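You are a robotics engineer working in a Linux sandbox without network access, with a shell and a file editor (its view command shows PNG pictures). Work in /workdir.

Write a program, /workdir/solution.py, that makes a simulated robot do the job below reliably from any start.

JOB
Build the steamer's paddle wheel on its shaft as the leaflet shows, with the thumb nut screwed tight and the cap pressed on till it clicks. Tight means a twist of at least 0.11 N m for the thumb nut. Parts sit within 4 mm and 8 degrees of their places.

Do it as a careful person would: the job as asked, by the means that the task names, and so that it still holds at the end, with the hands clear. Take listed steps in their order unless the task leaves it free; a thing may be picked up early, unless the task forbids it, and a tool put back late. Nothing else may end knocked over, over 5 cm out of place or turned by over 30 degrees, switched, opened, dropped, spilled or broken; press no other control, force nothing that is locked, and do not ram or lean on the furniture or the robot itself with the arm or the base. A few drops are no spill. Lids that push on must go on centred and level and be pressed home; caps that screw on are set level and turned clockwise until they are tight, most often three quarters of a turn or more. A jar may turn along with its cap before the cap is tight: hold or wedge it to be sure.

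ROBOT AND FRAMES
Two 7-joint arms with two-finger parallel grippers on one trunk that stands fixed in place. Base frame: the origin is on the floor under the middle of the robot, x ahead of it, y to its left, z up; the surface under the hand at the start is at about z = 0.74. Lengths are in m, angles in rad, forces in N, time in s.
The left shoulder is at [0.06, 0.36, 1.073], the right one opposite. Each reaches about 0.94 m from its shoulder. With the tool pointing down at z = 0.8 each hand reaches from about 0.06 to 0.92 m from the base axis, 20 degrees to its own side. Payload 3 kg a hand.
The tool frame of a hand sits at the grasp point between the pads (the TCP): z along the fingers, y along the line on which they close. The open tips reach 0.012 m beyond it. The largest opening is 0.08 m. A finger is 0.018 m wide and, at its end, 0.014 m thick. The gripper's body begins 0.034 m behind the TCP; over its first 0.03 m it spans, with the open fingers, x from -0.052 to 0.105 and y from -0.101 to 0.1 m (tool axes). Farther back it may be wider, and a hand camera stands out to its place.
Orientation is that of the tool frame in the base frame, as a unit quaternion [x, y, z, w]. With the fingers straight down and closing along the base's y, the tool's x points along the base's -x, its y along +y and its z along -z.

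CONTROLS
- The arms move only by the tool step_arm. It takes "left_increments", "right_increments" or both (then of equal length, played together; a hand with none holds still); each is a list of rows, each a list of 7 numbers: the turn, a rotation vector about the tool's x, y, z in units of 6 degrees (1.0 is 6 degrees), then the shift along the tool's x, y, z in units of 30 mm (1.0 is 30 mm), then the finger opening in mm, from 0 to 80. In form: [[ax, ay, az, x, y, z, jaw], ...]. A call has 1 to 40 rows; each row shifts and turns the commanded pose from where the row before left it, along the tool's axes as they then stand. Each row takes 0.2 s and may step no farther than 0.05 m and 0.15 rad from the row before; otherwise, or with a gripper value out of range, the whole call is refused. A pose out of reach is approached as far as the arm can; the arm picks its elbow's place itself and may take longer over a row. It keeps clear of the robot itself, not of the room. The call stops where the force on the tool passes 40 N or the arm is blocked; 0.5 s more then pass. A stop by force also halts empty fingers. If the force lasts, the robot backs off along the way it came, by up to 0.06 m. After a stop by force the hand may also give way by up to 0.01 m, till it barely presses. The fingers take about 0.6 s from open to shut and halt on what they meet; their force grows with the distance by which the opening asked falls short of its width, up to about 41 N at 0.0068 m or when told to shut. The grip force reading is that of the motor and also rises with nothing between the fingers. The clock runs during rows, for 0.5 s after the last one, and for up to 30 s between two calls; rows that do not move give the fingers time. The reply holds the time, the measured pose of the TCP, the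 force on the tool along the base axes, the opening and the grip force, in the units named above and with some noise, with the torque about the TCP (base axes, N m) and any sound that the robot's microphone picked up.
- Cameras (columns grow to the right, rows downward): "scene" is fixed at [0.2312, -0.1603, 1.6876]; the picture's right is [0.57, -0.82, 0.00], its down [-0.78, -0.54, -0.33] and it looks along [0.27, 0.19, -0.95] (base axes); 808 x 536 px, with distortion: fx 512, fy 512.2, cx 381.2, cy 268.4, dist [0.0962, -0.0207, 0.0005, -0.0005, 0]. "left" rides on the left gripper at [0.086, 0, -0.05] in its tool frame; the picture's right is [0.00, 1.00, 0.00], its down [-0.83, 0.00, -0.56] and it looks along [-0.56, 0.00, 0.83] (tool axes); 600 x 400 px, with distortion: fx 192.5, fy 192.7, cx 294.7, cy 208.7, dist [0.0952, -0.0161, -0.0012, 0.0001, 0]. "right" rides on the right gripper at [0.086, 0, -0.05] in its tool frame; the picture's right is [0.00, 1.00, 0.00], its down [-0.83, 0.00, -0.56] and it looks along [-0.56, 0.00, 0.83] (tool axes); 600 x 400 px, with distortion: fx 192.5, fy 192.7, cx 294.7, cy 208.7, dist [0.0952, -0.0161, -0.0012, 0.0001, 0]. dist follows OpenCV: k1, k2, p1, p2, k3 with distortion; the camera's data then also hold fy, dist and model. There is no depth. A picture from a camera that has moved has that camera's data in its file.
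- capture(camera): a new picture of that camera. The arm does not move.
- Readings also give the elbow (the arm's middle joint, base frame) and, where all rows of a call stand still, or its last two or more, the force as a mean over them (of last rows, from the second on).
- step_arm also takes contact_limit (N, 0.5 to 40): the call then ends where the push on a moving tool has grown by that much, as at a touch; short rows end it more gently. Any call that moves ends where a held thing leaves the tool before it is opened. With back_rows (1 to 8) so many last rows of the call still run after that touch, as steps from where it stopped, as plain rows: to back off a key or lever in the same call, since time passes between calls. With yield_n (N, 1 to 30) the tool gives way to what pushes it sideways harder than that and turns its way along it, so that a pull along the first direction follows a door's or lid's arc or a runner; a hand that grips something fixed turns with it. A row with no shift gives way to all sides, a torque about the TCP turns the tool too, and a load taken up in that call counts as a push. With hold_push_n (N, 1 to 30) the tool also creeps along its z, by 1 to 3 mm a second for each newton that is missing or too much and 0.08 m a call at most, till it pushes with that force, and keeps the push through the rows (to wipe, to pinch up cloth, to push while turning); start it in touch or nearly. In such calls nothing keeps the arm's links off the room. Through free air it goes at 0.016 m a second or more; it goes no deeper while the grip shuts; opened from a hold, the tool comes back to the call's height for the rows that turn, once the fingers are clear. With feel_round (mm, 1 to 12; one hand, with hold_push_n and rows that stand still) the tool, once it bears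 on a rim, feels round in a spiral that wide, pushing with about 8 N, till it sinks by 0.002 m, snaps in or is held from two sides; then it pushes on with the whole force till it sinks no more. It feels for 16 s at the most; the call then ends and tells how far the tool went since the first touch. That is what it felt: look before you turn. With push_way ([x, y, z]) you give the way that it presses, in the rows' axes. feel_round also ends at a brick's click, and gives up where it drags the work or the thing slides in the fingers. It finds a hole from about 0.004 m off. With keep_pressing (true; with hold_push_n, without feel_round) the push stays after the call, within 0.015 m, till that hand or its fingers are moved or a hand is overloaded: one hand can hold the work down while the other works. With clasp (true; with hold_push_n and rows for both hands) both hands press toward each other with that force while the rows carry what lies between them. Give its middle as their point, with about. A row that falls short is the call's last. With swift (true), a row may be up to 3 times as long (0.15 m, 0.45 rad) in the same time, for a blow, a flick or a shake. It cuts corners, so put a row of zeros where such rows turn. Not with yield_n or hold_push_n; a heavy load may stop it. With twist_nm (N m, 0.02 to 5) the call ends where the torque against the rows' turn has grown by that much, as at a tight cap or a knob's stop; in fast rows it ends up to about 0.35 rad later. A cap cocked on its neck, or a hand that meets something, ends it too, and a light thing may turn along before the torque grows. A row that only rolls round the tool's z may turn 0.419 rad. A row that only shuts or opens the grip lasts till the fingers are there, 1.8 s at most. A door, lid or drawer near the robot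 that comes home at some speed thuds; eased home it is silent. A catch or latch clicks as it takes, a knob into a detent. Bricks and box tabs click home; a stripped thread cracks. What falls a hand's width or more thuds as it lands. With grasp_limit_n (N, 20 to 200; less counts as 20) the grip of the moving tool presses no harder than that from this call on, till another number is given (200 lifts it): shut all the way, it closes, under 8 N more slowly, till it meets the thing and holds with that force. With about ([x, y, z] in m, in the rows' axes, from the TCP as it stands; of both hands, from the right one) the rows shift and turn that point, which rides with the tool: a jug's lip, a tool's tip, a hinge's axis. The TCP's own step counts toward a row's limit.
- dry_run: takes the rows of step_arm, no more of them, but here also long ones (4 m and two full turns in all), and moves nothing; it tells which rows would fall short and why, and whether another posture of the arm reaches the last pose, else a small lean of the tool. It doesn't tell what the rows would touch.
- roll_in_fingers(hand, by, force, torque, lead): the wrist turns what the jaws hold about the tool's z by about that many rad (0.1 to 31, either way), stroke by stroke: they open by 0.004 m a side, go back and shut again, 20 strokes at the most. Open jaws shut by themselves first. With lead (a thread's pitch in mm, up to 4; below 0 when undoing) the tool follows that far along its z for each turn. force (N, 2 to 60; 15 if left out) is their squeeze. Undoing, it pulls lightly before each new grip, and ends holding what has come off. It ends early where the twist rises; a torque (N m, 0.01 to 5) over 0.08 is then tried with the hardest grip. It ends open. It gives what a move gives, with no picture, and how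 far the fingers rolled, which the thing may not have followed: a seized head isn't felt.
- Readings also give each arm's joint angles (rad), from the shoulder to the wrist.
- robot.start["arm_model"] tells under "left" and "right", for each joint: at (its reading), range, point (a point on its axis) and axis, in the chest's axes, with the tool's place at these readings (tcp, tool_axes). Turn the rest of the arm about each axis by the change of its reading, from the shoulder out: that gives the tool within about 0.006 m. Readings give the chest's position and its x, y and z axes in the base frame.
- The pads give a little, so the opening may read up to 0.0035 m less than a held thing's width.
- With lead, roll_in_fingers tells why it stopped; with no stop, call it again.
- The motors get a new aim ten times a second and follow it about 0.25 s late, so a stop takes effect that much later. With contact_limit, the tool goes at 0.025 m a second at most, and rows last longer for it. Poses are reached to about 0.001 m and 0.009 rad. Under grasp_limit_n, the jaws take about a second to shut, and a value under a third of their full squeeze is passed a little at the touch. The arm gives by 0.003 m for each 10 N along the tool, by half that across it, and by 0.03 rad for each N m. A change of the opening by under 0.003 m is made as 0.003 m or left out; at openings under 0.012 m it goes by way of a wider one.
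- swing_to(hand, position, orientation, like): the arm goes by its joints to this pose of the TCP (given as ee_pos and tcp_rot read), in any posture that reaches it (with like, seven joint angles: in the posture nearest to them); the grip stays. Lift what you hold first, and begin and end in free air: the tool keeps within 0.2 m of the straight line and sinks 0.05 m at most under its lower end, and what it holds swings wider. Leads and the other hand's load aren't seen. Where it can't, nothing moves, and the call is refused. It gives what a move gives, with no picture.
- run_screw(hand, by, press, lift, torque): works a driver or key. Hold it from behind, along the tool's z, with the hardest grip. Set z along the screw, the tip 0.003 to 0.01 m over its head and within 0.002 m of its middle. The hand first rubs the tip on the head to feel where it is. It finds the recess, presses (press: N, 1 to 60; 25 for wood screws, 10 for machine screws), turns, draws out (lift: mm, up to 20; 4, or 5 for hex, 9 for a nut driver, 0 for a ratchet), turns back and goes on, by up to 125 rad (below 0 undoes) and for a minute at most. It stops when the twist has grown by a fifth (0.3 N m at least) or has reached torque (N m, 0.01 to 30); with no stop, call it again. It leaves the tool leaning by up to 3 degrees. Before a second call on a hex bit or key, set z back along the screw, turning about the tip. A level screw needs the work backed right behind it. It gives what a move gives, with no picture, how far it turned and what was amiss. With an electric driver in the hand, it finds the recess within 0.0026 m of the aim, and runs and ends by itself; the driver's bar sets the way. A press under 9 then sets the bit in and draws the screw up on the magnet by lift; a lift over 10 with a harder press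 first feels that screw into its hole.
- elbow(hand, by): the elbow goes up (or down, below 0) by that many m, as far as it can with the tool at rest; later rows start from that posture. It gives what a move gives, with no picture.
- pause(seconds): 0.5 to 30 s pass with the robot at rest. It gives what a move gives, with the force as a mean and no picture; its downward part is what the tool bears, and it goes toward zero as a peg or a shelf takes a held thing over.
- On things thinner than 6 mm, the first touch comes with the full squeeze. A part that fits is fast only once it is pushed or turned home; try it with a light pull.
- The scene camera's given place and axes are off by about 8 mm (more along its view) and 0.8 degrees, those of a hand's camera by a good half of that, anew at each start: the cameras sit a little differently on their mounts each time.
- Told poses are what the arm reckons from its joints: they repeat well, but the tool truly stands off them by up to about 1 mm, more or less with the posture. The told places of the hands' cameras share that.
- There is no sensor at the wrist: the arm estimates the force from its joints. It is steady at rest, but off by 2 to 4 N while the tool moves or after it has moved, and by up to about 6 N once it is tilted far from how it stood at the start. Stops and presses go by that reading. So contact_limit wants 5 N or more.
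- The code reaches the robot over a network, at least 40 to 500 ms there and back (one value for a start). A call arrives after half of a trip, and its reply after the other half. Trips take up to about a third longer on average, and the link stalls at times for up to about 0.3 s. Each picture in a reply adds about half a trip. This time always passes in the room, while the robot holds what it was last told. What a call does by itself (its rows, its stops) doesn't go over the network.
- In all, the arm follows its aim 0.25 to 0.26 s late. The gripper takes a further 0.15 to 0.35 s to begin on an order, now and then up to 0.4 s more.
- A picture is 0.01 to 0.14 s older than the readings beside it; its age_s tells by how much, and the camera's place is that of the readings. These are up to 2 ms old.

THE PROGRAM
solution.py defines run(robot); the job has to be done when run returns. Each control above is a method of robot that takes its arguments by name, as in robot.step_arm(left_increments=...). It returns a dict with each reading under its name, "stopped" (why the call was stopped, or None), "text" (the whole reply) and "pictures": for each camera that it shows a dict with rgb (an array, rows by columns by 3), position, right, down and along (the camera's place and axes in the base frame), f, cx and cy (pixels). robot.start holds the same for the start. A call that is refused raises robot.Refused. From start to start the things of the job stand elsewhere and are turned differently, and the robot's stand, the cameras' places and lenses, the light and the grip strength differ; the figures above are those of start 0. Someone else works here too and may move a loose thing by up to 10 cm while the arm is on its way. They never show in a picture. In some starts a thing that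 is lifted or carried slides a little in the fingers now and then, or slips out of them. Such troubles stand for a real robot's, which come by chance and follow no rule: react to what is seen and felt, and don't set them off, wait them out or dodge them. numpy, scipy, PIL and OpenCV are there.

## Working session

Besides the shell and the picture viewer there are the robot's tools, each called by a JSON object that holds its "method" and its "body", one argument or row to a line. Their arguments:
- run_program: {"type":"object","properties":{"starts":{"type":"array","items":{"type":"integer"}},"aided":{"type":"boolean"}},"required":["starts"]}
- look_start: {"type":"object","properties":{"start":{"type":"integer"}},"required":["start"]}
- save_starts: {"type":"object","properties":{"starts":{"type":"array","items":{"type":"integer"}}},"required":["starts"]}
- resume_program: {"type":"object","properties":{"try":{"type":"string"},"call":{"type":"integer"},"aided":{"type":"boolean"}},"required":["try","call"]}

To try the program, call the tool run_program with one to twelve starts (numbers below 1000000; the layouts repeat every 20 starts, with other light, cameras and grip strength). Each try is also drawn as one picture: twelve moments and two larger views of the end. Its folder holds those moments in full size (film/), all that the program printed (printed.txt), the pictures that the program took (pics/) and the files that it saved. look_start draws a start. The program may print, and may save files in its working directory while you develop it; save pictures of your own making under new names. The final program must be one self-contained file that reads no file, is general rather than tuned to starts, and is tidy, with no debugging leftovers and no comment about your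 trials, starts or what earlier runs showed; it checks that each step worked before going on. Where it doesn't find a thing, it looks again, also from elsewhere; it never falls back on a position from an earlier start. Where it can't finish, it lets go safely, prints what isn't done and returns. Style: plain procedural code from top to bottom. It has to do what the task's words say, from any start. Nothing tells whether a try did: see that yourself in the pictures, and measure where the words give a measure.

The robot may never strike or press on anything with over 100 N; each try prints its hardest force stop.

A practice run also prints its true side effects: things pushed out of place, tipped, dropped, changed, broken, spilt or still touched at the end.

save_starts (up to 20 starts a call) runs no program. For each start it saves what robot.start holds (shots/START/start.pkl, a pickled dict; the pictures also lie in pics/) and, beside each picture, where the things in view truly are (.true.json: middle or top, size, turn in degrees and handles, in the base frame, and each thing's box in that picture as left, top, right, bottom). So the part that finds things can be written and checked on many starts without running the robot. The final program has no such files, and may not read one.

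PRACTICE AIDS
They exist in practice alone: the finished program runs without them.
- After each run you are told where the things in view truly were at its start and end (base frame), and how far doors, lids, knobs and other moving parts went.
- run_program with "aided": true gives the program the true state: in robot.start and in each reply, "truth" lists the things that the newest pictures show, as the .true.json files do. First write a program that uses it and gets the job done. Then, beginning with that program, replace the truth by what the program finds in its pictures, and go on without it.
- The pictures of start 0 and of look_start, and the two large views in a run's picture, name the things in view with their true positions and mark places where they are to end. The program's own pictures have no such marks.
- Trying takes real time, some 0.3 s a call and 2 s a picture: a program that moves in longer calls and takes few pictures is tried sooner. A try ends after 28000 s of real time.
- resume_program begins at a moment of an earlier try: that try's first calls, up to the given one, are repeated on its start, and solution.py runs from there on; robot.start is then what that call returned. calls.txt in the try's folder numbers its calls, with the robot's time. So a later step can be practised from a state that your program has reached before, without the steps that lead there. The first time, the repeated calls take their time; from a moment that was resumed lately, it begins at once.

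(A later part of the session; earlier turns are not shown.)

```bash
cd /workdir/w; cat p3_move.py p4_plan.py
```

```text
# ---------------------------------------------------------------- the arms

ARM = {}
BOARD_Z = 0.749
HANDS = ("left", "right")
SIDE = {"left": 1, "right": -1}


class Unfinished(Exception):
    """A step of the job cannot be done."""


class Setback(Exception):
    """Something is not as expected; the step can be tried again."""


def wake(robot):
    start = robot.start
    chest = frame(start["chest position"])
    ARM.update(robot=robot, reading=start)
    for hand in HANDS:
        model = start["arm_model"][hand]
        rest = frame(model["tcp"])
        rest[:3, :3] = Rotation.from_matrix(np.array(model["tool_axes"]).T).as_matrix()
        ARM[hand] = {"aim": tool_of(hand), "jaw": 80.0, "rest": chest @ rest, "at": np.array(model["at"]),
                     "range": np.array(model["range"]), "axis": unit(np.array(model["axis"])),
                     "point": apply(chest, model["point"]), "load": None, "ground": BOARD_Z}


def tool_of(hand):
    pose = frame(ARM["reading"][hand + "_ee_pos"])
    pose[:3, :3] = Rotation.from_quat(ARM["reading"][hand + "_tcp_rot"]).as_matrix()
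    return pose


def gap_of(hand):
    return ARM["reading"][hand + "_finger_gap"]


def pointing(p, yaw, lean=0.0):
    """A tool pose, fingers down, facing along yaw with the camera behind; lean lowers the camera's side."""
    return frame(p, yaw) @ twist([0, 0, 0, 0, np.pi - lean, 0])


def forward(hand, angles):
    """The tool's pose at these joint angles, and its rates with each of them."""
    arm = ARM[hand]
    turns = Rotation.from_rotvec(arm["axis"] * (angles - arm["at"])[:, None]).as_matrix()
    pose, link, axes, points = np.eye(4), np.eye(4), [], []
    for turn, axis, point in zip(turns, arm["axis"], arm["point"]):
        axes.append(pose[:3, :3] @ axis)
        points.append(apply(pose, point))
        link[:3, :3], link[:3, 3] = turn, point - turn @ point
        pose = pose @ link
    pose = pose @ arm["rest"]
    return pose, np.vstack([np.cross(axes, pose[:3, 3] - points).T, np.array(axes).T])


def posture(hand, goal):
    """Joint angles that reach the goal with the elbow up and well within their ranges, or None."""
    arm = ARM[hand]
    low, high = arm["range"].T
    offset = goal[:3, 3] - arm["point"][0]
    angles = np.array([np.arctan2(offset[1], offset[0]) * arm["axis"][0, 2], 0.3, 0, 1.9, 0, 0.9, 0])
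    pose, rates = forward(hand, angles)
    roll = untwist(inv(pose) @ frame() @ np.block([[goal[:3, :3], pose[:3, 3:]], [np.zeros(3), 1]]))[5]
    angles[6] = roll * np.sign(rates[3:, 6] @ pose[:3, 2])
    moving = [0, 1, 3, 4, 5, 6]
    for _ in range(40):
        pose, rates = forward(hand, angles)
        miss = np.r_[goal[:3, 3] - pose[:3, 3], Rotation.from_matrix(goal[:3, :3] @ pose[:3, :3].T).as_rotvec()]
        if np.abs(miss).max() < 5e-4:
            middle = (low[6] + high[6]) / 2
            angles[6] = middle + wrap(angles[6] - middle)
            spare = np.where(np.arange(7) == 3, 0.05, 0.15)
            return angles if (angles > low + spare).all() and (angles < high - spare).all() and angles[3] > 0.75 else None
        rates = rates[:, moving]
        change = rates.T @ np.linalg.solve(rates @ rates.T + 1e-4 * np.eye(6), miss)
        angles[moving] += change / max(1, np.abs(change).max() / 0.4)
    return None


def strain(angles):
    """How awkward a posture is: stretched or folded, or with the wrist nearly straight or rolled far."""
    excess = [3 * (1.3 - angles[3]), 8 * (angles[3] - 2.75), 2 * (0.45 - angles[5])]
    return (np.maximum(excess, 0) ** 2).sum() + 0.3 * angles[4] ** 2 + 0.03 * (angles[6] + np.pi / 4) ** 2


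def call(control, hand, **options):
    """Runs one of the robot's own routines; the hand's aim is afterwards where it stands."""
    ARM["reading"] = reply = getattr(ARM["robot"], control)(hand=hand, **options)
    ARM[hand]["aim"] = tool_of(hand)
    return reply


def glide(hand, goal=None, jaw=None, pace=0.035, rest=0, **options):
    """Moves the tool along a straight line. Returns why it was stopped, or None."""
    arm = ARM[hand]
    start = arm["aim"]
    goal = start if goal is None else goal
    arm["jaw"] = arm["jaw"] if jaw is None else float(jaw)
    turn, shift = untwist(inv(start) @ goal)[3:], goal[:3, 3] - start[:3, 3]
    count = min(40 - rest, int(max(np.linalg.norm(shift) / pace, np.linalg.norm(turn) / 0.12)) + 1)
    rows = []
    for n in range(count):
        axes = start[:3, :3] @ Rotation.from_rotvec(turn * n / count).as_matrix()
        rows.append([*(turn / count / (6 * DEG)), *(axes.T @ shift / count / 0.03), arm["jaw"]])
    rows = [[float(x) for x in row] for row in rows] + [[0] * 6 + [arm["jaw"]]] * rest
    ARM["reading"] = reply = ARM["robot"].step_arm(**{hand + "_increments": rows}, **options)
    miss = untwist(inv(goal) @ tool_of(hand))
    lost = reply["stopped"] or "hold_push_n" in options or np.abs(miss / np.repeat([3 * MM, 2 * DEG], 3)).max() > 1
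    arm["aim"] = tool_of(hand) if lost else goal @ twist(miss * 0.5)
    return reply["stopped"]


def swing(hand, goal):
    """Goes through free air by the joints, into the elbow-up posture."""
    angles = posture(hand, goal)
    if angles is None:
        raise Unfinished(f"the {hand} hand cannot reach {np.round(goal[:3, 3], 3)}")
    call("swing_to", hand, position=goal[:3, 3].tolist(), like=angles.tolist(),
         orientation=Rotation.from_matrix(goal[:3, :3]).as_quat().tolist())


def look(hand):
    """A new picture from the hand's camera, placed by the same readings that the moves go by."""
    view = make_view(hand, ARM["robot"].capture(camera=hand)["pictures"][hand], gap=gap_of(hand))
    view["tool"] = view["told"] @ inv(EYE)
    view["tool"][:3, 3] = tool_of(hand)[:3, 3]
    view["told"] = view["tool"] @ EYE
    return view


def viewpoint(target, distance, yaw, lean):
    """The tool pose from which the hand's camera has the target in the middle of its picture."""
    pose = pointing((0, 0, 0), yaw, lean)
    eye = pose @ EYE
    pose[:3, 3] = np.asarray(target) - distance * eye[:3, 2] - eye[:3, 3]
    return pose


# ---------------------------------------------------------------- room for the hand

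FREE_Z = BOARD_Z + 0.18
WORLD = {}
BODY = [(-32, 32, -102, 102, -100, -34), (-52, 0, -30, 30, -100, -36), (30, 110, -26, 26, -85, -33),
        (-55, 55, -55, 55, -200, -100), (-95, 95, -95, 95, -300, -200)]
LEAFLET = np.array([(0.55 * h - 0.006, y, h) for h in np.arange(0, 0.27, 0.012) for y in span(0.26, 0.012)])


def hand_boxes(jaw):
    """The low and high corners of the boxes that hold the hand, in the tool's frame."""
    finger = [(-9, 9, jaw / 2, jaw / 2 + 15, -10, 12), (-11, 11, jaw / 2, jaw / 2 + 27, -36, -10)]
    boxes = np.array(BODY + finger + [(x0, x1, -y1, -y0, z0, z1) for x0, x1, y0, y1, z0, z1 in finger]) * MM
    return boxes[:, 0::2], boxes[:, 1::2]


def built(kind):
    """The seats on the stand that hold a part of this kind."""
    return [seat for other, seat in WORLD["built"] if other == kind]


def others(*things):
    """The shape and pose of all else that is known to stand about."""
    return [(SHAPES[t["kind"]], t["pose"]) for t in WORLD["things"]
            if not t["hand"] and not any(t is thing for thing in things)]


def thinned(points):
    return points[np.unique(np.round(points / (4 * MM)), axis=0, return_index=True)[1]]


def obstacles(*but):
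    """Points on and within everything that stands on the board, and on the leaflet behind it."""
    clouds = [apply(pose, model["point"] * (1, share, 1)) for model, pose in others(*but) for share in (1, 0.33)]
    return thinned(np.vstack(clouds + [apply(WORLD["leaflet"], LEAFLET)]))


def room(pose, jaw, points):
    """How far the hand at this pose is from the nearest of the points, and its body from the board."""
    low, high = hand_boxes(jaw)
    local = apply(inv(pose), points)
    local = local[(np.abs(local[:, :2]) < 0.15).all(1), None]
    gaps = np.linalg.norm(np.maximum(np.maximum(low - local, local - high), 0), axis=2)
    lowest = pose[2, 3] + np.minimum(low * pose[2, :3], high * pose[2, :3]).sum(1)
    return min(gaps.min(initial=0.04), lowest[:len(BODY)].min() - BOARD_Z)


def cramp(pose, jaw, points):
    """How badly the hand lacks room at this pose."""
    clear = room(pose, jaw, points)
    return (max(0, 0.018 - clear) / 0.007) ** 2 if clear > 2.5 * MM else np.inf


def effort(hand, pose, jaw, points):
    """How bad a pose is to work at; infinite where it is out of reach or has no room."""
    tight = cramp(pose, jaw, points)
    angles = posture(hand, pose) if np.isfinite(tight) else None
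    if angles is None or posture(hand, raised(pose, max(0.04, FREE_Z + 0.06 - pose[2, 3]))) is None:
        return np.inf
    return strain(angles) + tight


def hanging(hand, pose):
    """How far the hand and its load reach below the TCP."""
    load = ARM[hand]["load"]
    points = np.array([[0, 0, 0.015], [0.11, 0, -0.033]])
    if load:
        points = np.vstack([points, apply(load["pose"], SHAPES[load["kind"]]["point"])])
    return -(points @ pose[2, :3]).min()


def travel(hand, goal, jaw=None):
    """Goes up, across in the free air over the board, and down to the goal."""
    start, ends = ARM[hand]["aim"], []
    for extra in np.arange(0, 0.1, 0.015):
        ends = [raised(p, max(0, FREE_Z + extra + hanging(hand, p) - p[2, 3])) for p in (start, goal)]
        first, last = (posture(hand, p) for p in ends)
        if first is None or last is None:
            break
        way = [forward(hand, first + t * (last - first))[0] for t in np.linspace(0.1, 0.9, 7)]
        leaflet = apply(WORLD["leaflet"], LEAFLET)
        if all(p[2, 3] - hanging(hand, p) > FREE_Z - 0.004 and room(p, 80, leaflet) > 0.005 for p in way):
            break
    if ends[0][2, 3] > start[2, 3] + 2 * MM:
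        glide(hand, ends[0], pace=0.045)
    swing(hand, ends[1])
    if glide(hand, goal, jaw, contact_limit=12):
        raise Setback("the hand met something on its way down")


def take_turn(hand):
    """Parks the other hand out of this one's way."""
    ARM["busy"], other = hand, HANDS[hand == "left"]
    berth = pointing((0.36, 0.42 * SIDE[other], 1.05), 0)
    if np.linalg.norm(tool_of(other)[:3, 3] - berth[:3, 3]) > 0.02:
        travel(other, berth)
```

```bash
cd /workdir/w; cat p5_find.py
```

```text
# ---------------------------------------------------------------- finding the things

# For each kind of part: heights and radius of the discs that it fills (mm), and its colour against the wood's
# as logarithms of the brightness, of red over green and of blue over green, each with its spread.
LOOKS = {"wheel": ((12,), 45, (-0.4, -0.15, 0.33), (0.45, 0.15, 0.2)),
         "rim": ((4,), 67, (-0.9, 0.9, 0.2), (0.6, 0.4, 0.25)),
         "sleeve": ((6, 22, 38), 11, (-2, 0.2, 0.2), (0.6, 0.3, 0.3)),
         "pulley": ((11,), 22, (0.4, -0.17, 0.37), (0.35, 0.12, 0.15)),
         "nut": ((11,), 13, (0, 0.1, -0.7), (0.45, 0.15, 0.3)),
         "collar": ((8,), 11, (0.4, -0.14, 0.32), (0.35, 0.12, 0.15)),
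         "cap": ((8,), 8, (-1.6, 0.15, 0.2), (0.7, 0.25, 0.25))}
ANGULAR = ("wheel", "rim", "paddle", "pulley")


def level_grid(x, y):
    return np.dstack(np.meshgrid(x, y, indexing="ij"))


def plan_view(views, grid, z):
    """The views' colours on a level grid; NaN where a view does not show it."""
    points = np.dstack([grid, np.full(grid.shape[:2], z)])
    colours = []
    for view in views:
        uv = pixels(view, points)
        shown = (uv > 2).all(2) & (uv + 3 < view["rgb"].shape[1::-1]).all(2)
        colours.append(np.where(shown[..., None], np.maximum(sample(view["smooth"], uv), 0) + 2, np.nan))
    return np.array(colours)


def tones(views, grid, z):
    """Plan views of the colours against the wood's, in the terms of LOOKS."""
    board = WORLD["board"]["pose"]
    on_board = level_grid(span(0.14, 0.01), span(0.3, 0.01)) @ board[:2, :2].T + board[:2, 3]
    wood = np.nanmedian(plan_view(views, on_board, BOARD_Z), (1, 2), keepdims=True)
    red, green, blue = np.moveaxis(np.log(plan_view(views, grid, z) / wood), 3, 0)
    return np.stack([green, red - green, blue - green], 3)


def mean_shown(layers):
    return np.nansum(layers, 0) / np.maximum(np.isfinite(layers).sum(0), 1)


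def best_place(image, grid, yaws, pattern):
    """The pose on a plan view at which a pattern, a function of its own coordinates, agrees best with it."""
    step, guesses = grid[1, 0, 0] - grid[0, 0, 0], []
    for yaw in yaws:
        own = level_grid(span(0.3, step), span(0.4, step)) @ frame(yaw=yaw)[:2, :2]
        score = cv2.filter2D(image, -1, pattern(own), borderType=cv2.BORDER_CONSTANT)
        guesses.append((score.max(), *grid.reshape(-1, 2)[score.argmax()], yaw))
    _, x, y, yaw = max(guesses)
    return frame((x, y, BOARD_Z), yaw)


def find_board(views):
    """The wooden board: the oblong that is warmer in colour than the table round it."""
    def framed_oblong(own):
        outside = (np.abs(own) - [0.15, 0.31]).max(2)
        return np.sign(-outside) * (outside < 0.04)

    grid = level_grid(np.arange(0.25, 0.95, 0.004), np.arange(-0.55, 0.6, 0.004))
    colours = plan_view(views, grid, BOARD_Z)
    warmth = np.log(colours[..., :2].mean(3) / colours[..., 2])
    wood = np.nansum(np.sign(warmth - np.nanpercentile(warmth, 25, axis=(1, 2), keepdims=True) - 0.25), 0)
    board = item("board", best_place(wood, grid, span(24, 1.5) * DEG, framed_oblong), (5, 5, 0.3, 0, 0, 2))
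    fit(views, [board], reaches=(14, 10, 6), mount=(4, 0.5))
    MOUNT.clear()
    return board


def find_leaflet(views):
    """The leaflet's foot: the long straight edge behind the board where the table's grey turns to white."""
    board = WORLD["board"]["pose"]
    grid = level_grid(np.arange(0.03, 0.4, 0.002), span(0.42, 0.002)) + board[:2, 3]
    light = mean_shown(np.maximum(tones(views, grid, BOARD_Z - 6 * MM)[..., 0], -0.6))
    light[(grid - board[:2, 3]) @ board[:2, 0] < 0.155] = np.median(light)
    return best_place(light, grid, yaw_of(board) + span(16, 0.5) * DEG,
                      lambda own: np.sign(own[..., 0]) * (np.abs(own) < [0.008, 0.21]).all(2))


def view_from(hand, target, distance, yaw, lean):
    """A view of the target from the reachable place that is nearest to the one asked for."""
    points, inward = obstacles(), unit((ARM[hand]["point"][0] - target) * (1, 1, 0))
    for short in (0, 0.06, 0.12, 0.18):
        poses = [(viewpoint(target + short * inward, distance, yaw + turn, lean), turn) for turn in span(180, 15) * DEG]
        costs = [effort(hand, pose, 80, points) + 3 * abs(turn) for pose, turn in poses]
        if np.isfinite(min(costs)):
            break
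    travel(hand, poses[np.argmin(costs)][0], jaw=80)
    return look(hand)


def tour(turn=0):
    """Views of the whole board from each empty hand, each from a side turned by so many degrees from the usual."""
    views = []
    for hand in ("right", "left"):
        if not ARM[hand]["load"]:
            take_turn(hand)
            for x, y, yaw, lean in ((0.04, 0.17, 0, -22), (0, 0.05, 70, -5), (-0.02, 0.17, 150, -15)):
                target = apply(WORLD["board"]["pose"], (x, y * SIDE[hand], 0))
                views.append(view_from(hand, target, 0.29, -(yaw + turn) * SIDE[hand] * DEG, lean * DEG))
    return views


def calibrate(views, board):
    """Finds how each camera sits on its hand, from the board with its racked paddles and from the open fingertips."""
    fit(views, [board], reaches=(20, 14, 10, 6), mount=(5, 0.5), slack=(0.4, 0.03))
    board["kind"] = "kit"
    pads = [item("pad", frame(yaw=turn) @ frame((0, 0.04, 0)), (0,) * 6, "each") for turn in (0, np.pi)]
    for reaches, marks in (((8, 6, 5, 4, 3), []), ((5, 4, 3), pads), ((2, 2, 1.5), pads)):
        board["pose"][2, 3] = BOARD_Z
        fit(views, [board] + marks, reaches=reaches, mount=(5, 0.5), slack=(0.5, 0.05))


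def standing(thing, hand):
    """Readies for a fit a thing that stands upright on the board, whose height each arm reckons a little differently."""
    thing["pose"][2, 3] = ARM[hand]["ground"]
    return loosen(thing, 2, 2, 0.4, 0, 0, 2 * (thing["kind"] in ANGULAR))


def loose_things():
    return [thing for thing in WORLD["things"] if thing["kind"] in LOOKS and not thing["hand"]]


def likely_spots(thing, views):
    """The places on the board that have the thing's colour and size and are not taken by another, best first."""
    heights, radius, colour, spread = LOOKS[thing["kind"]]
    if thing["kind"] == "wheel" and built("rim"):
        heights, radius, colour, spread = (built("rim")[-1][2, 3] / MM + 4,), *LOOKS["rim"][1:]
    step, board = 1.5 * MM, WORLD["board"]["pose"]
    grid = level_grid(span(0.3, step), span(0.42, step)) + board[:2, 3]
    away = np.linalg.norm(level_grid(*[span((radius + 7) * MM, step)] * 2), axis=2) / MM
    disc, ring = away < radius - 1, (away > radius + 1.5) & (away < radius + 7)
    likeness = np.mean([mean_shown(np.exp(-0.5 * (((tones(views, grid, BOARD_Z + h * MM) - colour) / spread) ** 2).sum(3)))
                        for h in heights], 0)
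    score = cv2.filter2D(likeness, -1, disc / disc.sum() - ring / ring.sum())
    score[(np.abs((grid - board[:2, 3]) @ board[:2, :2]) > [0.17, 0.33]).any(2)] = 0
    for other in loose_things():
        if other is not thing:
            score[np.linalg.norm(grid - other["pose"][:2, 3], axis=2)
                  < 0.8 * (LOOKS[thing["kind"]][1] + LOOKS[other["kind"]][1]) * MM] = 0
    spots = []
    while score.max() > 0.08 and len(spots) < 3:
        spots.append((score.max(), grid.reshape(-1, 2)[score.argmax()]))
        score[np.linalg.norm(grid - spots[-1][1], axis=2) < 1.5 * radius * MM] = 0
    return spots


def locate(thing, views):
    """Puts the thing where the views show its like best. Tells whether they show one."""
    kind, best, blocks, hand = thing["kind"], 0, others(thing), views[-1]["hand"]
    spoked = kind == "rim" or (kind == "wheel" and built("rim"))
    for likeness, spot in likely_spots(thing, views):
        part = item(kind, frame((*spot, BOARD_Z), yaw_of(thing["pose"])))
        search(views, part, span(5, 1), span(5, 1), yaw=span(21, 3) if spoked else (0,), blocks=blocks)
        fit(views, [standing(part, hand)], blocks, reaches=(3, 2))
        if kind == "rim" or (kind in ANGULAR and not spoked):
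            search(views, part, yaw=(0, 45) if spoked else np.arange(0, 90, 7.5), blocks=blocks, within=7.5)
        fit(views, [standing(part, hand)], blocks, reaches=(2, 1.5))
        if part["match"] > 0.55 and likeness * part["match"] > best:
            best, thing["pose"] = likeness * part["match"], standing(part, hand)["pose"]
    return best > 0


def locate_all(things, views=()):
    """Finds where these things stand, looking again from other sides for those that are not seen."""
    for _ in range(4):
        if not views:
            WORLD["tours"] += 1
            views = tour(wrap(50 * WORLD["tours"], 130))
        things, views = [thing for thing in things if not locate(thing, views)], ()
        if not things:
            return
    raise Unfinished(f"the {things[0]['kind']} is nowhere to be seen")


def survey():
    """Looks the board over with both hands, and finds how their cameras sit and where the leaflet stands."""
    views = []
    for hand in sorted(HANDS, key=lambda h: SIDE[h] * tool_of(h)[1, 3]):
        travel(hand, viewpoint((0.62, 0.03 + 0.25 * SIDE[hand], BOARD_Z), 0.4, 0, -22 * DEG))
        views.append(look(hand))
    board = WORLD["board"] = find_board(views)
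    WORLD["leaflet"] = board["pose"] @ frame((0.15, 0, 0))
    views += tour()
    calibrate(views, board)
    WORLD["leaflet"] = find_leaflet(views)
    WORLD["things"] = [dict(item(kind, board["pose"] @ place), place=place) for kind, place in FITTINGS]
    return views


def sight_rack(views, paddle):
    """Places a racked paddle by the racks and all the paddles in them, as one seen edge on tells too little."""
    fittings = [thing for thing in WORLD["things"] if "place" in thing and not thing["hand"]]
    SHAPES["kit"] = joined([("board", frame())] + [(thing["kind"], thing["place"]) for thing in fittings])
    kit = item("kit", WORLD["board"]["pose"], (1.5, 1.5, 1, 0, 0, 0.3))
    fit(views, [kit], others(*fittings))
    paddle["pose"] = kit["pose"] @ paddle["place"]
    fit(views, [loosen(paddle, 0, 0.3, 0, 0, 0, 0)], others(paddle), reaches=(2, 1.5))
    return paddle["match"] > 0.55


def sight(views, thing, held=(), reach=4, turn=6):
    """Finds a standing thing anew in close views, along with what the hand holds. Tells whether it is there."""
    hand, blocks = views[-1]["hand"], others(thing)
    if "place" in thing:
        return sight_rack(views, thing)
    if reach:
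        in_hand = [(SHAPES[part["kind"]], placed(part, views[-1])) for part in held]
        search(views[-1:], standing(thing, hand), span(reach, 1), span(reach, 1),
               yaw=span(turn * (thing["kind"] in ANGULAR), 1.5), blocks=blocks + in_hand)
    fit(views, [standing(thing, hand), *held], blocks, reaches=(4, 2.5, 1.5, 1.5) if reach else (2, 1.5))
    found = thing["match"] > (0.42 if not reach or (thing["kind"] == "wheel" and not built("rim")) else 0.58)
    if found and thing["kind"] in ("rim", "wheel"):
        ARM[hand]["ground"] = np.clip(thing["pose"][2, 3], BOARD_Z - 2 * MM, BOARD_Z + 2 * MM)
    standing(thing, hand)
    return found
```

```bash
cd /workdir/w; head -c 29000 p6_job.py
```

```text
# ---------------------------------------------------------------- handling the parts

# For each kind of part: the height of the grip over its foot and its width there (mm), and the turn that repeats it.
GRIP = {"rim": (20, 25, 90), "sleeve": (49, 22, 0), "paddle": (62, 5, 180), "pulley": (14.5, 44, 90),
        "collar": (14, 22, 0), "nut": (17, 26, 0), "cap": (15.5, 16, 0)}
SEAT = {"rim": 26, "sleeve": 44, "top rim": 92, "pulley": 110, "collar": 122, "nut": 132, "cap": 148}
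# How low each part's foot is brought before it is let go, and how low it must have come by then.
DEPTH = {"rim": (105, 116), "sleeve": (76, 114), "paddle": (26.8, 28.2), "pulley": (110.5, 116),
         "collar": (122, 135), "nut": (139.5, 143), "cap": (149.5, 152)}
SLOTS = [frame(yaw=n * np.pi / 4) @ frame((48 * MM, 0, 26 * MM)) for n in range(8)]
SHAFT_TIP = 0.157
LEAN = 18 * DEG


def grasp_pose(part, yaw, lean):
    return pointing(apply(part["pose"], (0, 0, (GRIP[part["kind"]][0] + 7 * abs(np.sin(lean))) * MM)), yaw, lean)


def grasps(part):
    """The ways to take the part if the wheel were not there, easiest first: effort, hand, yaw and lean."""
    kind, points = part["kind"], obstacles(part, WORLD["wheel"])
    turns = {"paddle": (0, 180), "rim": np.arange(22.5, 360, 45)}.get(kind, np.arange(0, 360, 15))
    leans = {"paddle": [LEAN], "rim": [0]}.get(kind, [0, LEAN, -LEAN])
    usual = "right" if kind == "paddle" else ARM["busy"]
    ways = [(effort(hand, grasp_pose(part, yaw, lean), GRIP[kind][1] + 12, points) + (lean != leans[0])
             + (hand != usual) * (2 if kind == "paddle" else 0.3)
             + sum(3 * (abs(wrap(yaw - old)) < 35 * DEG) for old in part.get("tried", ())), hand, yaw, lean)
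            for hand in HANDS for yaw in yaw_of(part["pose"]) + np.array(turns) * DEG for lean in leans]
    return sorted(way for way in ways if np.isfinite(way[0]))


def crowded(pose, points, rimmed):
    """Whether the stand at this pose, with or without a rim on it, would touch any of the points."""
    away = np.linalg.norm(points[:, :2] - pose[:2, 3], axis=1)
    return (away < np.where(rimmed & (points[:, 2] > BOARD_Z + 0.023), 0.071, 0.047)).any()


def best_grasp(parts, ways, points):
    """Of these parts and their ways, the easiest with the wheel where it stands: effort, part, hand, yaw and lean."""
    pose, best = WORLD["wheel"]["pose"], (np.inf, None, None, 0, 0)
    if crowded(pose, points, True):
        return best
    wheel = thinned(apply(pose, SHAPES["wheel"]["point"]))
    at_wheel = {hand: effort(hand, pointing(apply(pose, (0, 0, SHAFT_TIP + 0.04)), 0), 40, points) for hand in HANDS}
    for part, own in zip(parts, ways):
        radius = np.linalg.norm(SHAPES[part["kind"]]["point"][:, :2], axis=1).max()
        if built("rim") and np.linalg.norm((part["pose"] - pose)[:2, 3]) < radius + 0.07:
            continue
        for hard, hand, yaw, lean in own:
            if hard + at_wheel[hand] < best[0]:
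                hard += at_wheel[hand] + cramp(grasp_pose(part, yaw, lean), GRIP[part["kind"]][1] + 12, wheel)
                best = min(best, (hard, part, hand, yaw, lean), key=lambda way: way[0])
    return best


def move_wheel(goal):
    """Lifts the stand a little by its shaft and sets it down at the goal."""
    wheel, points = WORLD["wheel"], obstacles(WORLD["wheel"])
    height, width = (0.143, 26) if built("nut") else (0.147, 7.5)
    shift, turn = (goal - wheel["pose"])[:3, 3] * (1, 1, 0), wrap(yaw_of(goal) - yaw_of(wheel["pose"]))

    def grip(yaw, share=0.0):
        return pointing(apply(wheel["pose"], (0, 0, height)) + share * shift, yaw + share * turn)

    def cost(hand, yaw):
        efforts = [effort(hand, grip(yaw, share), 40, points) for share in (0, 0.5, 1)]
        if np.isinf(max(efforts)) or abs(posture(hand, grip(yaw, 1))[6] - posture(hand, grip(yaw))[6]) > abs(turn) + 1:
            return np.inf
        return max(efforts) + (hand != ARM["busy"])

    hard, hand, yaw = min((cost(hand, yaw), hand, yaw) for hand in HANDS if not ARM[hand]["load"]
                          for yaw in span(180, 20) * DEG)
    if np.isinf(hard):
        raise Unfinished("the stand cannot be moved")
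    note("move wheel", hand, r1(shift, 1000), r1(turn / DEG))  #DEV
    take_turn(hand)
    travel(hand, raised(grip(yaw), 0.045), jaw=width + 14)
    if not sight([look(hand)], wheel):
        raise Setback("the stand is not where it was")
    before = wheel["pose"]
    if glide(hand, grip(yaw), pace=0.01, contact_limit=8):
        raise Setback("the fingers met something at the shaft")
    glide(hand, jaw=0)
    in_hand = inv(tool_of(hand)) @ before
    blocked = any(crowded(frame(share * shift) @ before, points, False) for share in np.linspace(0.1, 0.9, 9))
    for share, pace in ((0, 0.003), (0.5, 0.008), (1, 0.008)):
        if glide(hand, raised(grip(yaw, share), 0.026 if blocked else 0.007), pace=pace):
            break
    glide(hand, raised(ARM[hand]["aim"], grip(yaw)[2, 3] - ARM[hand]["aim"][2, 3]), pace=0.002)
    glide(hand, jaw=width + 14)
    wheel["pose"] = frame((tool_of(hand) @ in_hand)[:3, 3], yaw_of(tool_of(hand) @ in_hand))
    glide(hand, raised(ARM[hand]["aim"], 0.045), pace=0.02)
    found = sight([look(hand)], wheel)
    WORLD["shifted"] = WORLD["shifted"] + (wheel["pose"] - before)[:3, 3] * (1, 1, 0)
    if not found:
        raise Setback("the stand is not where it was put")


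def plan_grasp(parts):
    """The part to take next, and the hand, yaw and lean for it; the stand is shifted first if it is in the way."""
    wheel, board = WORLD["wheel"], inv(WORLD["board"]["pose"])
    here, points, ways = wheel["pose"], obstacles(wheel), [grasps(part) for part in parts]
    least, best = best_grasp(parts, ways, points)[0], here
    bounds = np.maximum(np.abs(apply(board, here[:3, 3])[:2]), (0.12, 0.27))
    for distance in np.arange(0.015, 0.16, 0.015):
        bother = 2 + 15 * distance
        for way in circle(distance, 16) if bother < least else ():
            path = [frame((*share * way, 0)) @ here for share in np.linspace(0.1, 1, 10)]
            on_board = (np.abs(apply(board, path[-1][:3, 3])[:2]) < bounds).all()
            if on_board and not any(crowded(pose, points, bool(built("rim"))) for pose in path):
                wheel["pose"] = path[-1]
                hard = best_grasp(parts, ways, points)[0] + bother
                least, best = (hard, path[-1]) if hard < least else (least, best)
    wheel["pose"] = here
    if np.isinf(least):
        raise Unfinished(f"there is no room to take the {parts[0]['kind']}")
    if best is not here:
        move_wheel(best)
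    hard, *grasp = best_grasp(parts, ways, points)
    if np.isinf(hard):
        raise Setback("the stand is still in the way")
    note("grasp", parts[0]["kind"], grasp[1], r1(hard), r1(np.array(grasp[2:]) / DEG))  #DEV
    return grasp


def seat_pose(seat, turn=0.0):
    return WORLD["wheel"]["pose"] @ seat @ frame(yaw=turn)


def next_slot(hand, wanted):
    """Which of the wanted slots the hand reaches best; the stand is turned if it reaches none of them well."""
    points, paddles = obstacles(WORLD["wheel"]), [item("paddle", seat_pose(slot)) for slot in SLOTS]
    efforts = np.array([effort(hand, grasp_pose(p, yaw_of(p["pose"]) + np.pi, LEAN), 17, points) for p in paddles])
    easy = efforts < efforts.min() + 1
    if not easy.any():
        raise Unfinished("the rim's slots cannot be reached")
    steps = 0
    if not easy[wanted].any():
        steps = max(range(-3, 5), key=lambda k: (np.roll(easy, -k)[wanted].sum(), -abs(k)))
        move_wheel(WORLD["wheel"]["pose"] @ frame(yaw=steps * np.pi / 4))
    return SLOTS[min(wanted, key=lambda n: efforts[(n + steps) % 8])]


def holding(part):
    """Whether the fingers are still as far apart as the part is wide."""
    return -3.5 < gap_of(part["hand"]) / MM - GRIP[part["kind"]][1] < 1.5


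def pick(part, hand, yaw, lean):
    """Takes the part from where it stands, and notes how it sits in the fingers."""
    kind = part["kind"]
    height, width, _ = GRIP[kind]
    part.setdefault("tried", []).append(yaw)
    take_turn(hand)
    travel(hand, raised(grasp_pose(part, yaw, lean), 0.05), jaw=width + 12)
    views = [look(hand)]
    if not sight(views, part):
        raise Setback(f"the {kind} is not where it was")
    if glide(hand, raised(grasp_pose(part, yaw, lean), 0.018), contact_limit=8) or glide(
            hand, grasp_pose(part, yaw, lean), pace=0.005, contact_limit=8):
        raise Setback(f"the fingers met something at the {kind}")
    views.append(look(hand))
    if not sight(views, part, reach=0):
        raise Setback(f"the {kind} is not between the fingers")
    glide(hand, jaw=0)
    grip = inv(tool_of(hand)) @ (frame(part["pose"][:3, 3], yaw + np.pi) if kind == "paddle" else part["pose"])
    grip[1, 3] -= apply(grip, (0, 0, height * MM))[1]
    part.update(pose=grip, grip=grip, hand=hand)
    ARM[hand]["load"] = part
    if holding(part):
        glide(hand, raised(ARM[hand]["aim"], 0.012), pace=0.006)
    if not holding(part):
        raise Setback(f"the {kind} is not in the fingers")


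def plan_seat(part, seat):
    """The turn about its own axis at which the held part is best brought to its seat."""
    if part["kind"] == "paddle":
        return 0.0
    points = obstacles(WORLD["wheel"])
    over = frame((0, 0, max(seat[2, 3], 0.1)))
    return min(np.arange(0, 360, GRIP[part["kind"]][2] or 15) * DEG,
               key=lambda turn: effort(part["hand"], seat_pose(over, turn) @ inv(part["pose"]), 40, points))


def foot_height(part):
    """How high the held part's foot is over the stand's."""
    return (inv(WORLD["wheel"]["pose"]) @ tool_of(part["hand"]) @ part["pose"])[2, 3]


def aim_at_wheel(part, views):
    """Adds a view of the wheel and the held part, and corrects the places of both; the part may have slid down."""
    if not holding(part):
        raise Setback(f"the {part['kind']} has left the fingers")
    views.append(look(part["hand"]))
    part["pose"] = part["grip"]
    if len(views) > 1:
        search(views, part, z=np.arange(-13, 3.1, 0.5), level=True)
    slid = abs((inv(part["grip"]) @ part["pose"])[2, 3]) > 1.4 * MM
    if slid: note("slide", sm(inv(part["grip"]) @ part["pose"]))  #DEV
    if not slid:
        part["pose"] = part["grip"]
    if part["kind"] == "paddle" and (slid or part["fallen"]):
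        loosen(part, 1.5, 0.2, 1, 0.3, 1.5, 1)
    else:
        loosen(part, 0.2, 0.2, 0.2 + slid, 0.3, 0.15 + slid, 1 * (part["kind"] in ANGULAR))
    if not sight(views[-2:], WORLD["wheel"], [part], reach=4 * (len(views) == 1)):
        raise Setback("the stand is not where it was")


def let_go(hand, rise=0.04):
    part = ARM[hand]["load"]
    glide(hand, jaw=min(80, gap_of(hand) / MM + 13))
    part.update(pose=tool_of(hand) @ part["pose"], hand=None)
    ARM[hand]["load"] = None
    glide(hand, raised(ARM[hand]["aim"], rise), pace=0.02)


def set_down(hand):
    """Lowers the hand's load onto the clearest spot of the board that it reaches, and lets go of it there."""
    part, points = ARM[hand]["load"], obstacles()
    level = pointing((0, 0, 0), 0) if part["pose"][2, 2] > -0.9 else inv(part["pose"])
    spots = apply(WORLD["board"]["pose"], [(x, y, 0) for x in span(0.1, 0.02) for y in span(0.26, 0.02)])
    clear = cKDTree(points[:, :2]).query(spots[:, :2])[0]
    poses = [frame(spot, yaw) @ frame((0, 0, hanging(hand, level) - level[2, 3])) @ level
             for spot in spots[np.argsort(-clear)] for yaw in span(150, 30) * DEG]
    goal = next((pose for pose in poses if effort(hand, pose, 60, points) < 2), None)
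    if goal is None:
        raise Unfinished(f"there is no room to put the {part['kind']} down")
    take_turn(hand)
    travel(hand, raised(goal, 0.02))
    glide(hand, raised(goal, -0.004), pace=0.0015, contact_limit=5)
    let_go(hand)


def lower(part, seat, depth, enough):
    """Brings the held part over its seat, steering by pictures of both, and lowers its foot to that depth.

    If it bears on something, it is tried a little nearer and farther, as the camera judges that least well.
    """
    hand, turn, high = part["hand"], plan_seat(part, seat), SHAFT_TIP + 0.03
    entry = seat[2, 3] + 6 * MM if part["kind"] == "paddle" else SHAFT_TIP

    def over(height, nudge=0.0):
        pose = raised(seat_pose(seat, turn), height - seat[2, 3]) @ inv(part["pose"])
        return frame(nudge * unit(pose[:3, 0] * (1, 1, 0))) @ pose

    take_turn(hand)
    travel(hand, over(high))
    for nudge in np.array([0, 0, 1, -1, 2, -2]) * (1.2 if part["kind"] == "paddle" else 0.7) * MM:
        views = []
        for height, pace in [(entry + 0.03, 0.035)] * (entry < SHAFT_TIP) + [(entry + 0.014, 0.01), (entry + 0.004, 0.005)]:
            aim_at_wheel(part, views)
            glide(hand, over(height, nudge), pace=pace, contact_limit=8)
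        for limit in (7, 14):
            glide(hand, over(depth, nudge), pace=0.0015, contact_limit=limit)
            note("lowered", part["kind"], r1(foot_height(part), 1000), "of", r1(depth, 1000), "nudge", r1(nudge, 1000))  #DEV
            if not enough < foot_height(part) < entry - 3 * MM:
                break
        if foot_height(part) < enough and holding(part):
            return turn
        glide(hand, raised(ARM[hand]["aim"], high - foot_height(part)), pace=0.015)
    set_down(hand)
    raise Setback(f"the {part['kind']} does not go on")


def height_over_seat(part, seat, turn, hand):
    """Looks how far over its seat a part on the wheel has stayed; None if it is not seen there."""
    views, blocks = [look(hand)], others(part, WORLD["wheel"])
    part["pose"] = seat_pose(seat, turn)
    if part["kind"] == "paddle":
        loosen(part, 0.3, 0.3, 0.3, 2, 0.5, 2)
    else:
        search(views, part, z=np.arange(-2, 34 if part["kind"] != "sleeve" else 82, 1.0), blocks=others(part))
        loosen(part, 1, 1, 2, 2, 2, 3 * (part["kind"] in ANGULAR))
    fit(views, [standing(WORLD["wheel"], hand), part], blocks)
    note("on wheel", sm(inv(seat_pose(seat, turn)) @ part["pose"]), r1(part["match"] * 100))  #DEV
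    return (inv(seat_pose(seat)) @ part["pose"])[2, 3] if part["match"] > 0.5 else None


def build_in(part, seat):
    WORLD["things"] = [thing for thing in WORLD["things"] if thing is not part]
    WORLD["built"].append((part["kind"], seat))
    SHAPES["wheel"] = joined(WORLD["built"])


def leaning(slot, lean):
    """A paddle that leans sideways in its slot."""
    return item("paddle", seat_pose(slot) @ twist([0, 0, 5 * MM, lean, 0, 0]) @ frame((0, 0, -5 * MM)))


def lean_in(slot, views):
    """How far the paddle in this slot is seen to lean."""
    blocks = [(SHAPES[kind], seat_pose(seat)) for kind, seat in WORLD["built"] if not np.allclose(seat, slot)]
    leans = span(9, 1.5) * DEG
    scores = [search(views, leaning(slot, lean), blocks=blocks).max() for lean in leans]
    note("lean", r1(leans[np.argmax(scores)] / DEG), r1(np.array(scores)[[0, 1, 6, -2, -1]], 100))  #DEV
    return leans[np.argmax(scores)]


def leaning_slots():
    """Looks down on the wheel from two sides for paddles that do not stand straight."""
    hand, wheel = ARM["busy"], WORLD["wheel"]
    views = [view_from(hand, apply(wheel["pose"], (0, 0, 0.09)), 0.21, yaw * DEG, -22 * DEG) for yaw in (-45, 45)]
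    if not sight(views, wheel):
        raise Setback("the stand is not where it was")
    return [n for n, slot in enumerate(SLOTS) if abs(lean_in(slot, views)) > 4 * DEG]


def right_paddles():
    """Sets upright any paddle that leans in its slot, so that the top rim meets all their tabs."""
    hand, wheel = "right", WORLD["wheel"]
    for _ in range(12):
        wanted = leaning_slots()
        if not wanted:
            return
        slot = next_slot(hand, wanted)

        def grip(lean=0.0):
            upright = grasp_pose(leaning(slot, 0), yaw_of(seat_pose(slot)) + np.pi, LEAN)
            return frame(apply(leaning(slot, lean)["pose"], (0, 0, 0.064)) - upright[:3, 3]) @ upright

        take_turn(hand)
        travel(hand, raised(grip(), 0.035), jaw=16)
        views = [look(hand)]
        if not sight(views, wheel):
            raise Setback("the stand is not where it was")
        astride = grip(lean_in(slot, views))
        glide(hand, raised(astride, 0.024), pace=0.008)
        if not glide(hand, astride, pace=0.004, contact_limit=6):
            glide(hand, grip(), pace=0.002)
            glide(hand, jaw=0)
            glide(hand, jaw=14)
        glide(hand, raised(ARM[hand]["aim"], 0.035), pace=0.01)
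    raise Unfinished("the paddles do not stay upright")


def screw_down(nut):
    """Runs the nut down its thread and turns it on till it takes the stand round with it."""
    hand, wheel, points = nut["hand"], WORLD["wheel"], obstacles(WORLD["wheel"])
    grip = apply(wheel["pose"], (0, 0, (SEAT["nut"] + GRIP["nut"][0]) * MM))
    yaw = yaw_of(ARM[hand]["aim"]) + np.pi
    yaw += min(span(90, 15) * DEG, key=lambda turn: abs(turn) + max(
        effort(hand, pointing(grip, yaw + turn + more * DEG), 40, points) for more in (-40, 0, 40)))
    glide(hand, jaw=40)
    glide(hand, pointing(grip + (0, 0, foot_height(nut) - SEAT["nut"] * MM), yaw))
    for _ in range(6):
        reply = call("roll_in_fingers", hand, by=25, lead=1.25, force=15, torque=0.16)
        if not reply["stopped"]:
            continue
        before = wheel["pose"]
        glide(hand, pointing(grip, yaw + 20 * DEG), jaw=40)
        glide(hand, jaw=0)
        for turn in (5, -10, -25):
            glide(hand, pointing(grip, yaw + turn * DEG))
            sight([look(hand)], wheel, reach=1, turn=16)
            note("tighten", turn, r1(yaw_of(inv(before) @ wheel["pose"]) / DEG))  #DEV
            if yaw_of(inv(before) @ wheel["pose"]) < -7 * DEG:
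                t = twist_now(hand); glide(hand, jaw=38); note("twist", t, twist_now(hand))  #DEV
                return
    raise Unfinished("the thumb nut does not come tight")


def press_home(cap):
    """Pushes the cap down the shaft, harder each time, till it is heard to click."""
    hand = cap["hand"]
    for limit in (12, 20, 30):
        glide(hand, raised(ARM[hand]["aim"], -0.012), pace=0.002, contact_limit=limit)
        note("cap", limit, r1(foot_height(cap), 1000))  #DEV
        if any(word in ARM["reading"]["text"] for word in ("snap", "click")):
            return


def fit_part(name):
    """One step of the leaflet: takes the part, sets it in its place and sees that it sits there."""
    kind = name.split()[-1]
    part = ARM["left"]["load"] or ARM["right"]["load"]
    if part:
        hand = part["hand"]
    else:
        parts = [thing for thing in WORLD["things"] if thing["kind"] == kind]
        if kind == "rim":
            parts = [min(parts, key=lambda part: np.linalg.norm((part["pose"] - WORLD["wheel"]["pose"])[:2, 3]))]
        part, hand, yaw, lean = plan_grasp(parts)
        if name == "top rim":
            right_paddles()
    free = [n for n, slot in enumerate(SLOTS) if not any(np.allclose(slot, seat) for seat in built("paddle"))]
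    seat = next_slot(hand, free) if kind == "paddle" else frame((0, 0, SEAT[name] * MM))
    if not part["hand"]:
        pick(part, hand, yaw, lean)
    turn = lower(part, seat, *np.array(DEPTH[kind]) * MM)
    if kind == "nut":
        screw_down(part)
    if kind == "cap":
        press_home(part)
    let_go(hand)
    height = height_over_seat(part, seat, turn, hand)
    if height is None or height > 2.5 * MM:
        raise Unfinished(f"the {name} does not sit in its place")
    build_in(part, seat)


# ---------------------------------------------------------------- the job

STEPS = ["rim", "sleeve"] + ["paddle"] * 8 + ["top rim", "pulley", "collar", "nut", "cap"]


def take_stock():
    WORLD.update(things=[], leaflet=frame((0.88, 0, BOARD_Z)), built=[("stand", np.eye(4))], shifted=np.zeros(3), tours=0)
    SHAPES["wheel"] = joined(WORLD["built"])
    views = survey()
    parts = [item(kind, frame()) for kind in ("wheel", "rim", "rim", "sleeve", "pulley", "nut", "collar", "cap")]
    WORLD.update(things=WORLD["things"] + parts, wheel=parts[0])
    locate_all(parts, views)


def regroup():
    """After a setback: opens empty fingers and looks where the things stand now."""
    for hand in HANDS:
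        part = ARM[hand]["load"]
        if part and not holding(part):
            part.update(pose=frame(), hand=None)
            ARM[hand]["load"] = None
        if not ARM[hand]["load"] and ARM[hand]["jaw"] == 0:
            glide(hand, jaw=gap_of(hand) / MM + 14)
    loaded = ARM["left"]["load"] or ARM["right"]["load"]
    locate_all([WORLD["wheel"]] if loaded else loose_things())


def persist(step, *details):
    """Does a step, and after each setback does it anew."""
    for attempt in range(6):
        try:
            if attempt:
                regroup()
            return step(*details)
        except Setback as setback:
            print(f"Setback: {setback}.")
            say(f"#{DEV['n']} Setback: {setback}."); save(f"sb{DEV['n']}")  #DEV
    raise Unfinished("it failed time after time")


def put_back():
    """Returns the stand to where it stood, if it had to be shifted far."""
    if np.linalg.norm(WORLD["shifted"]) > 0.03:
        move_wheel(frame(-WORLD["shifted"]) @ WORLD["wheel"]["pose"])
```

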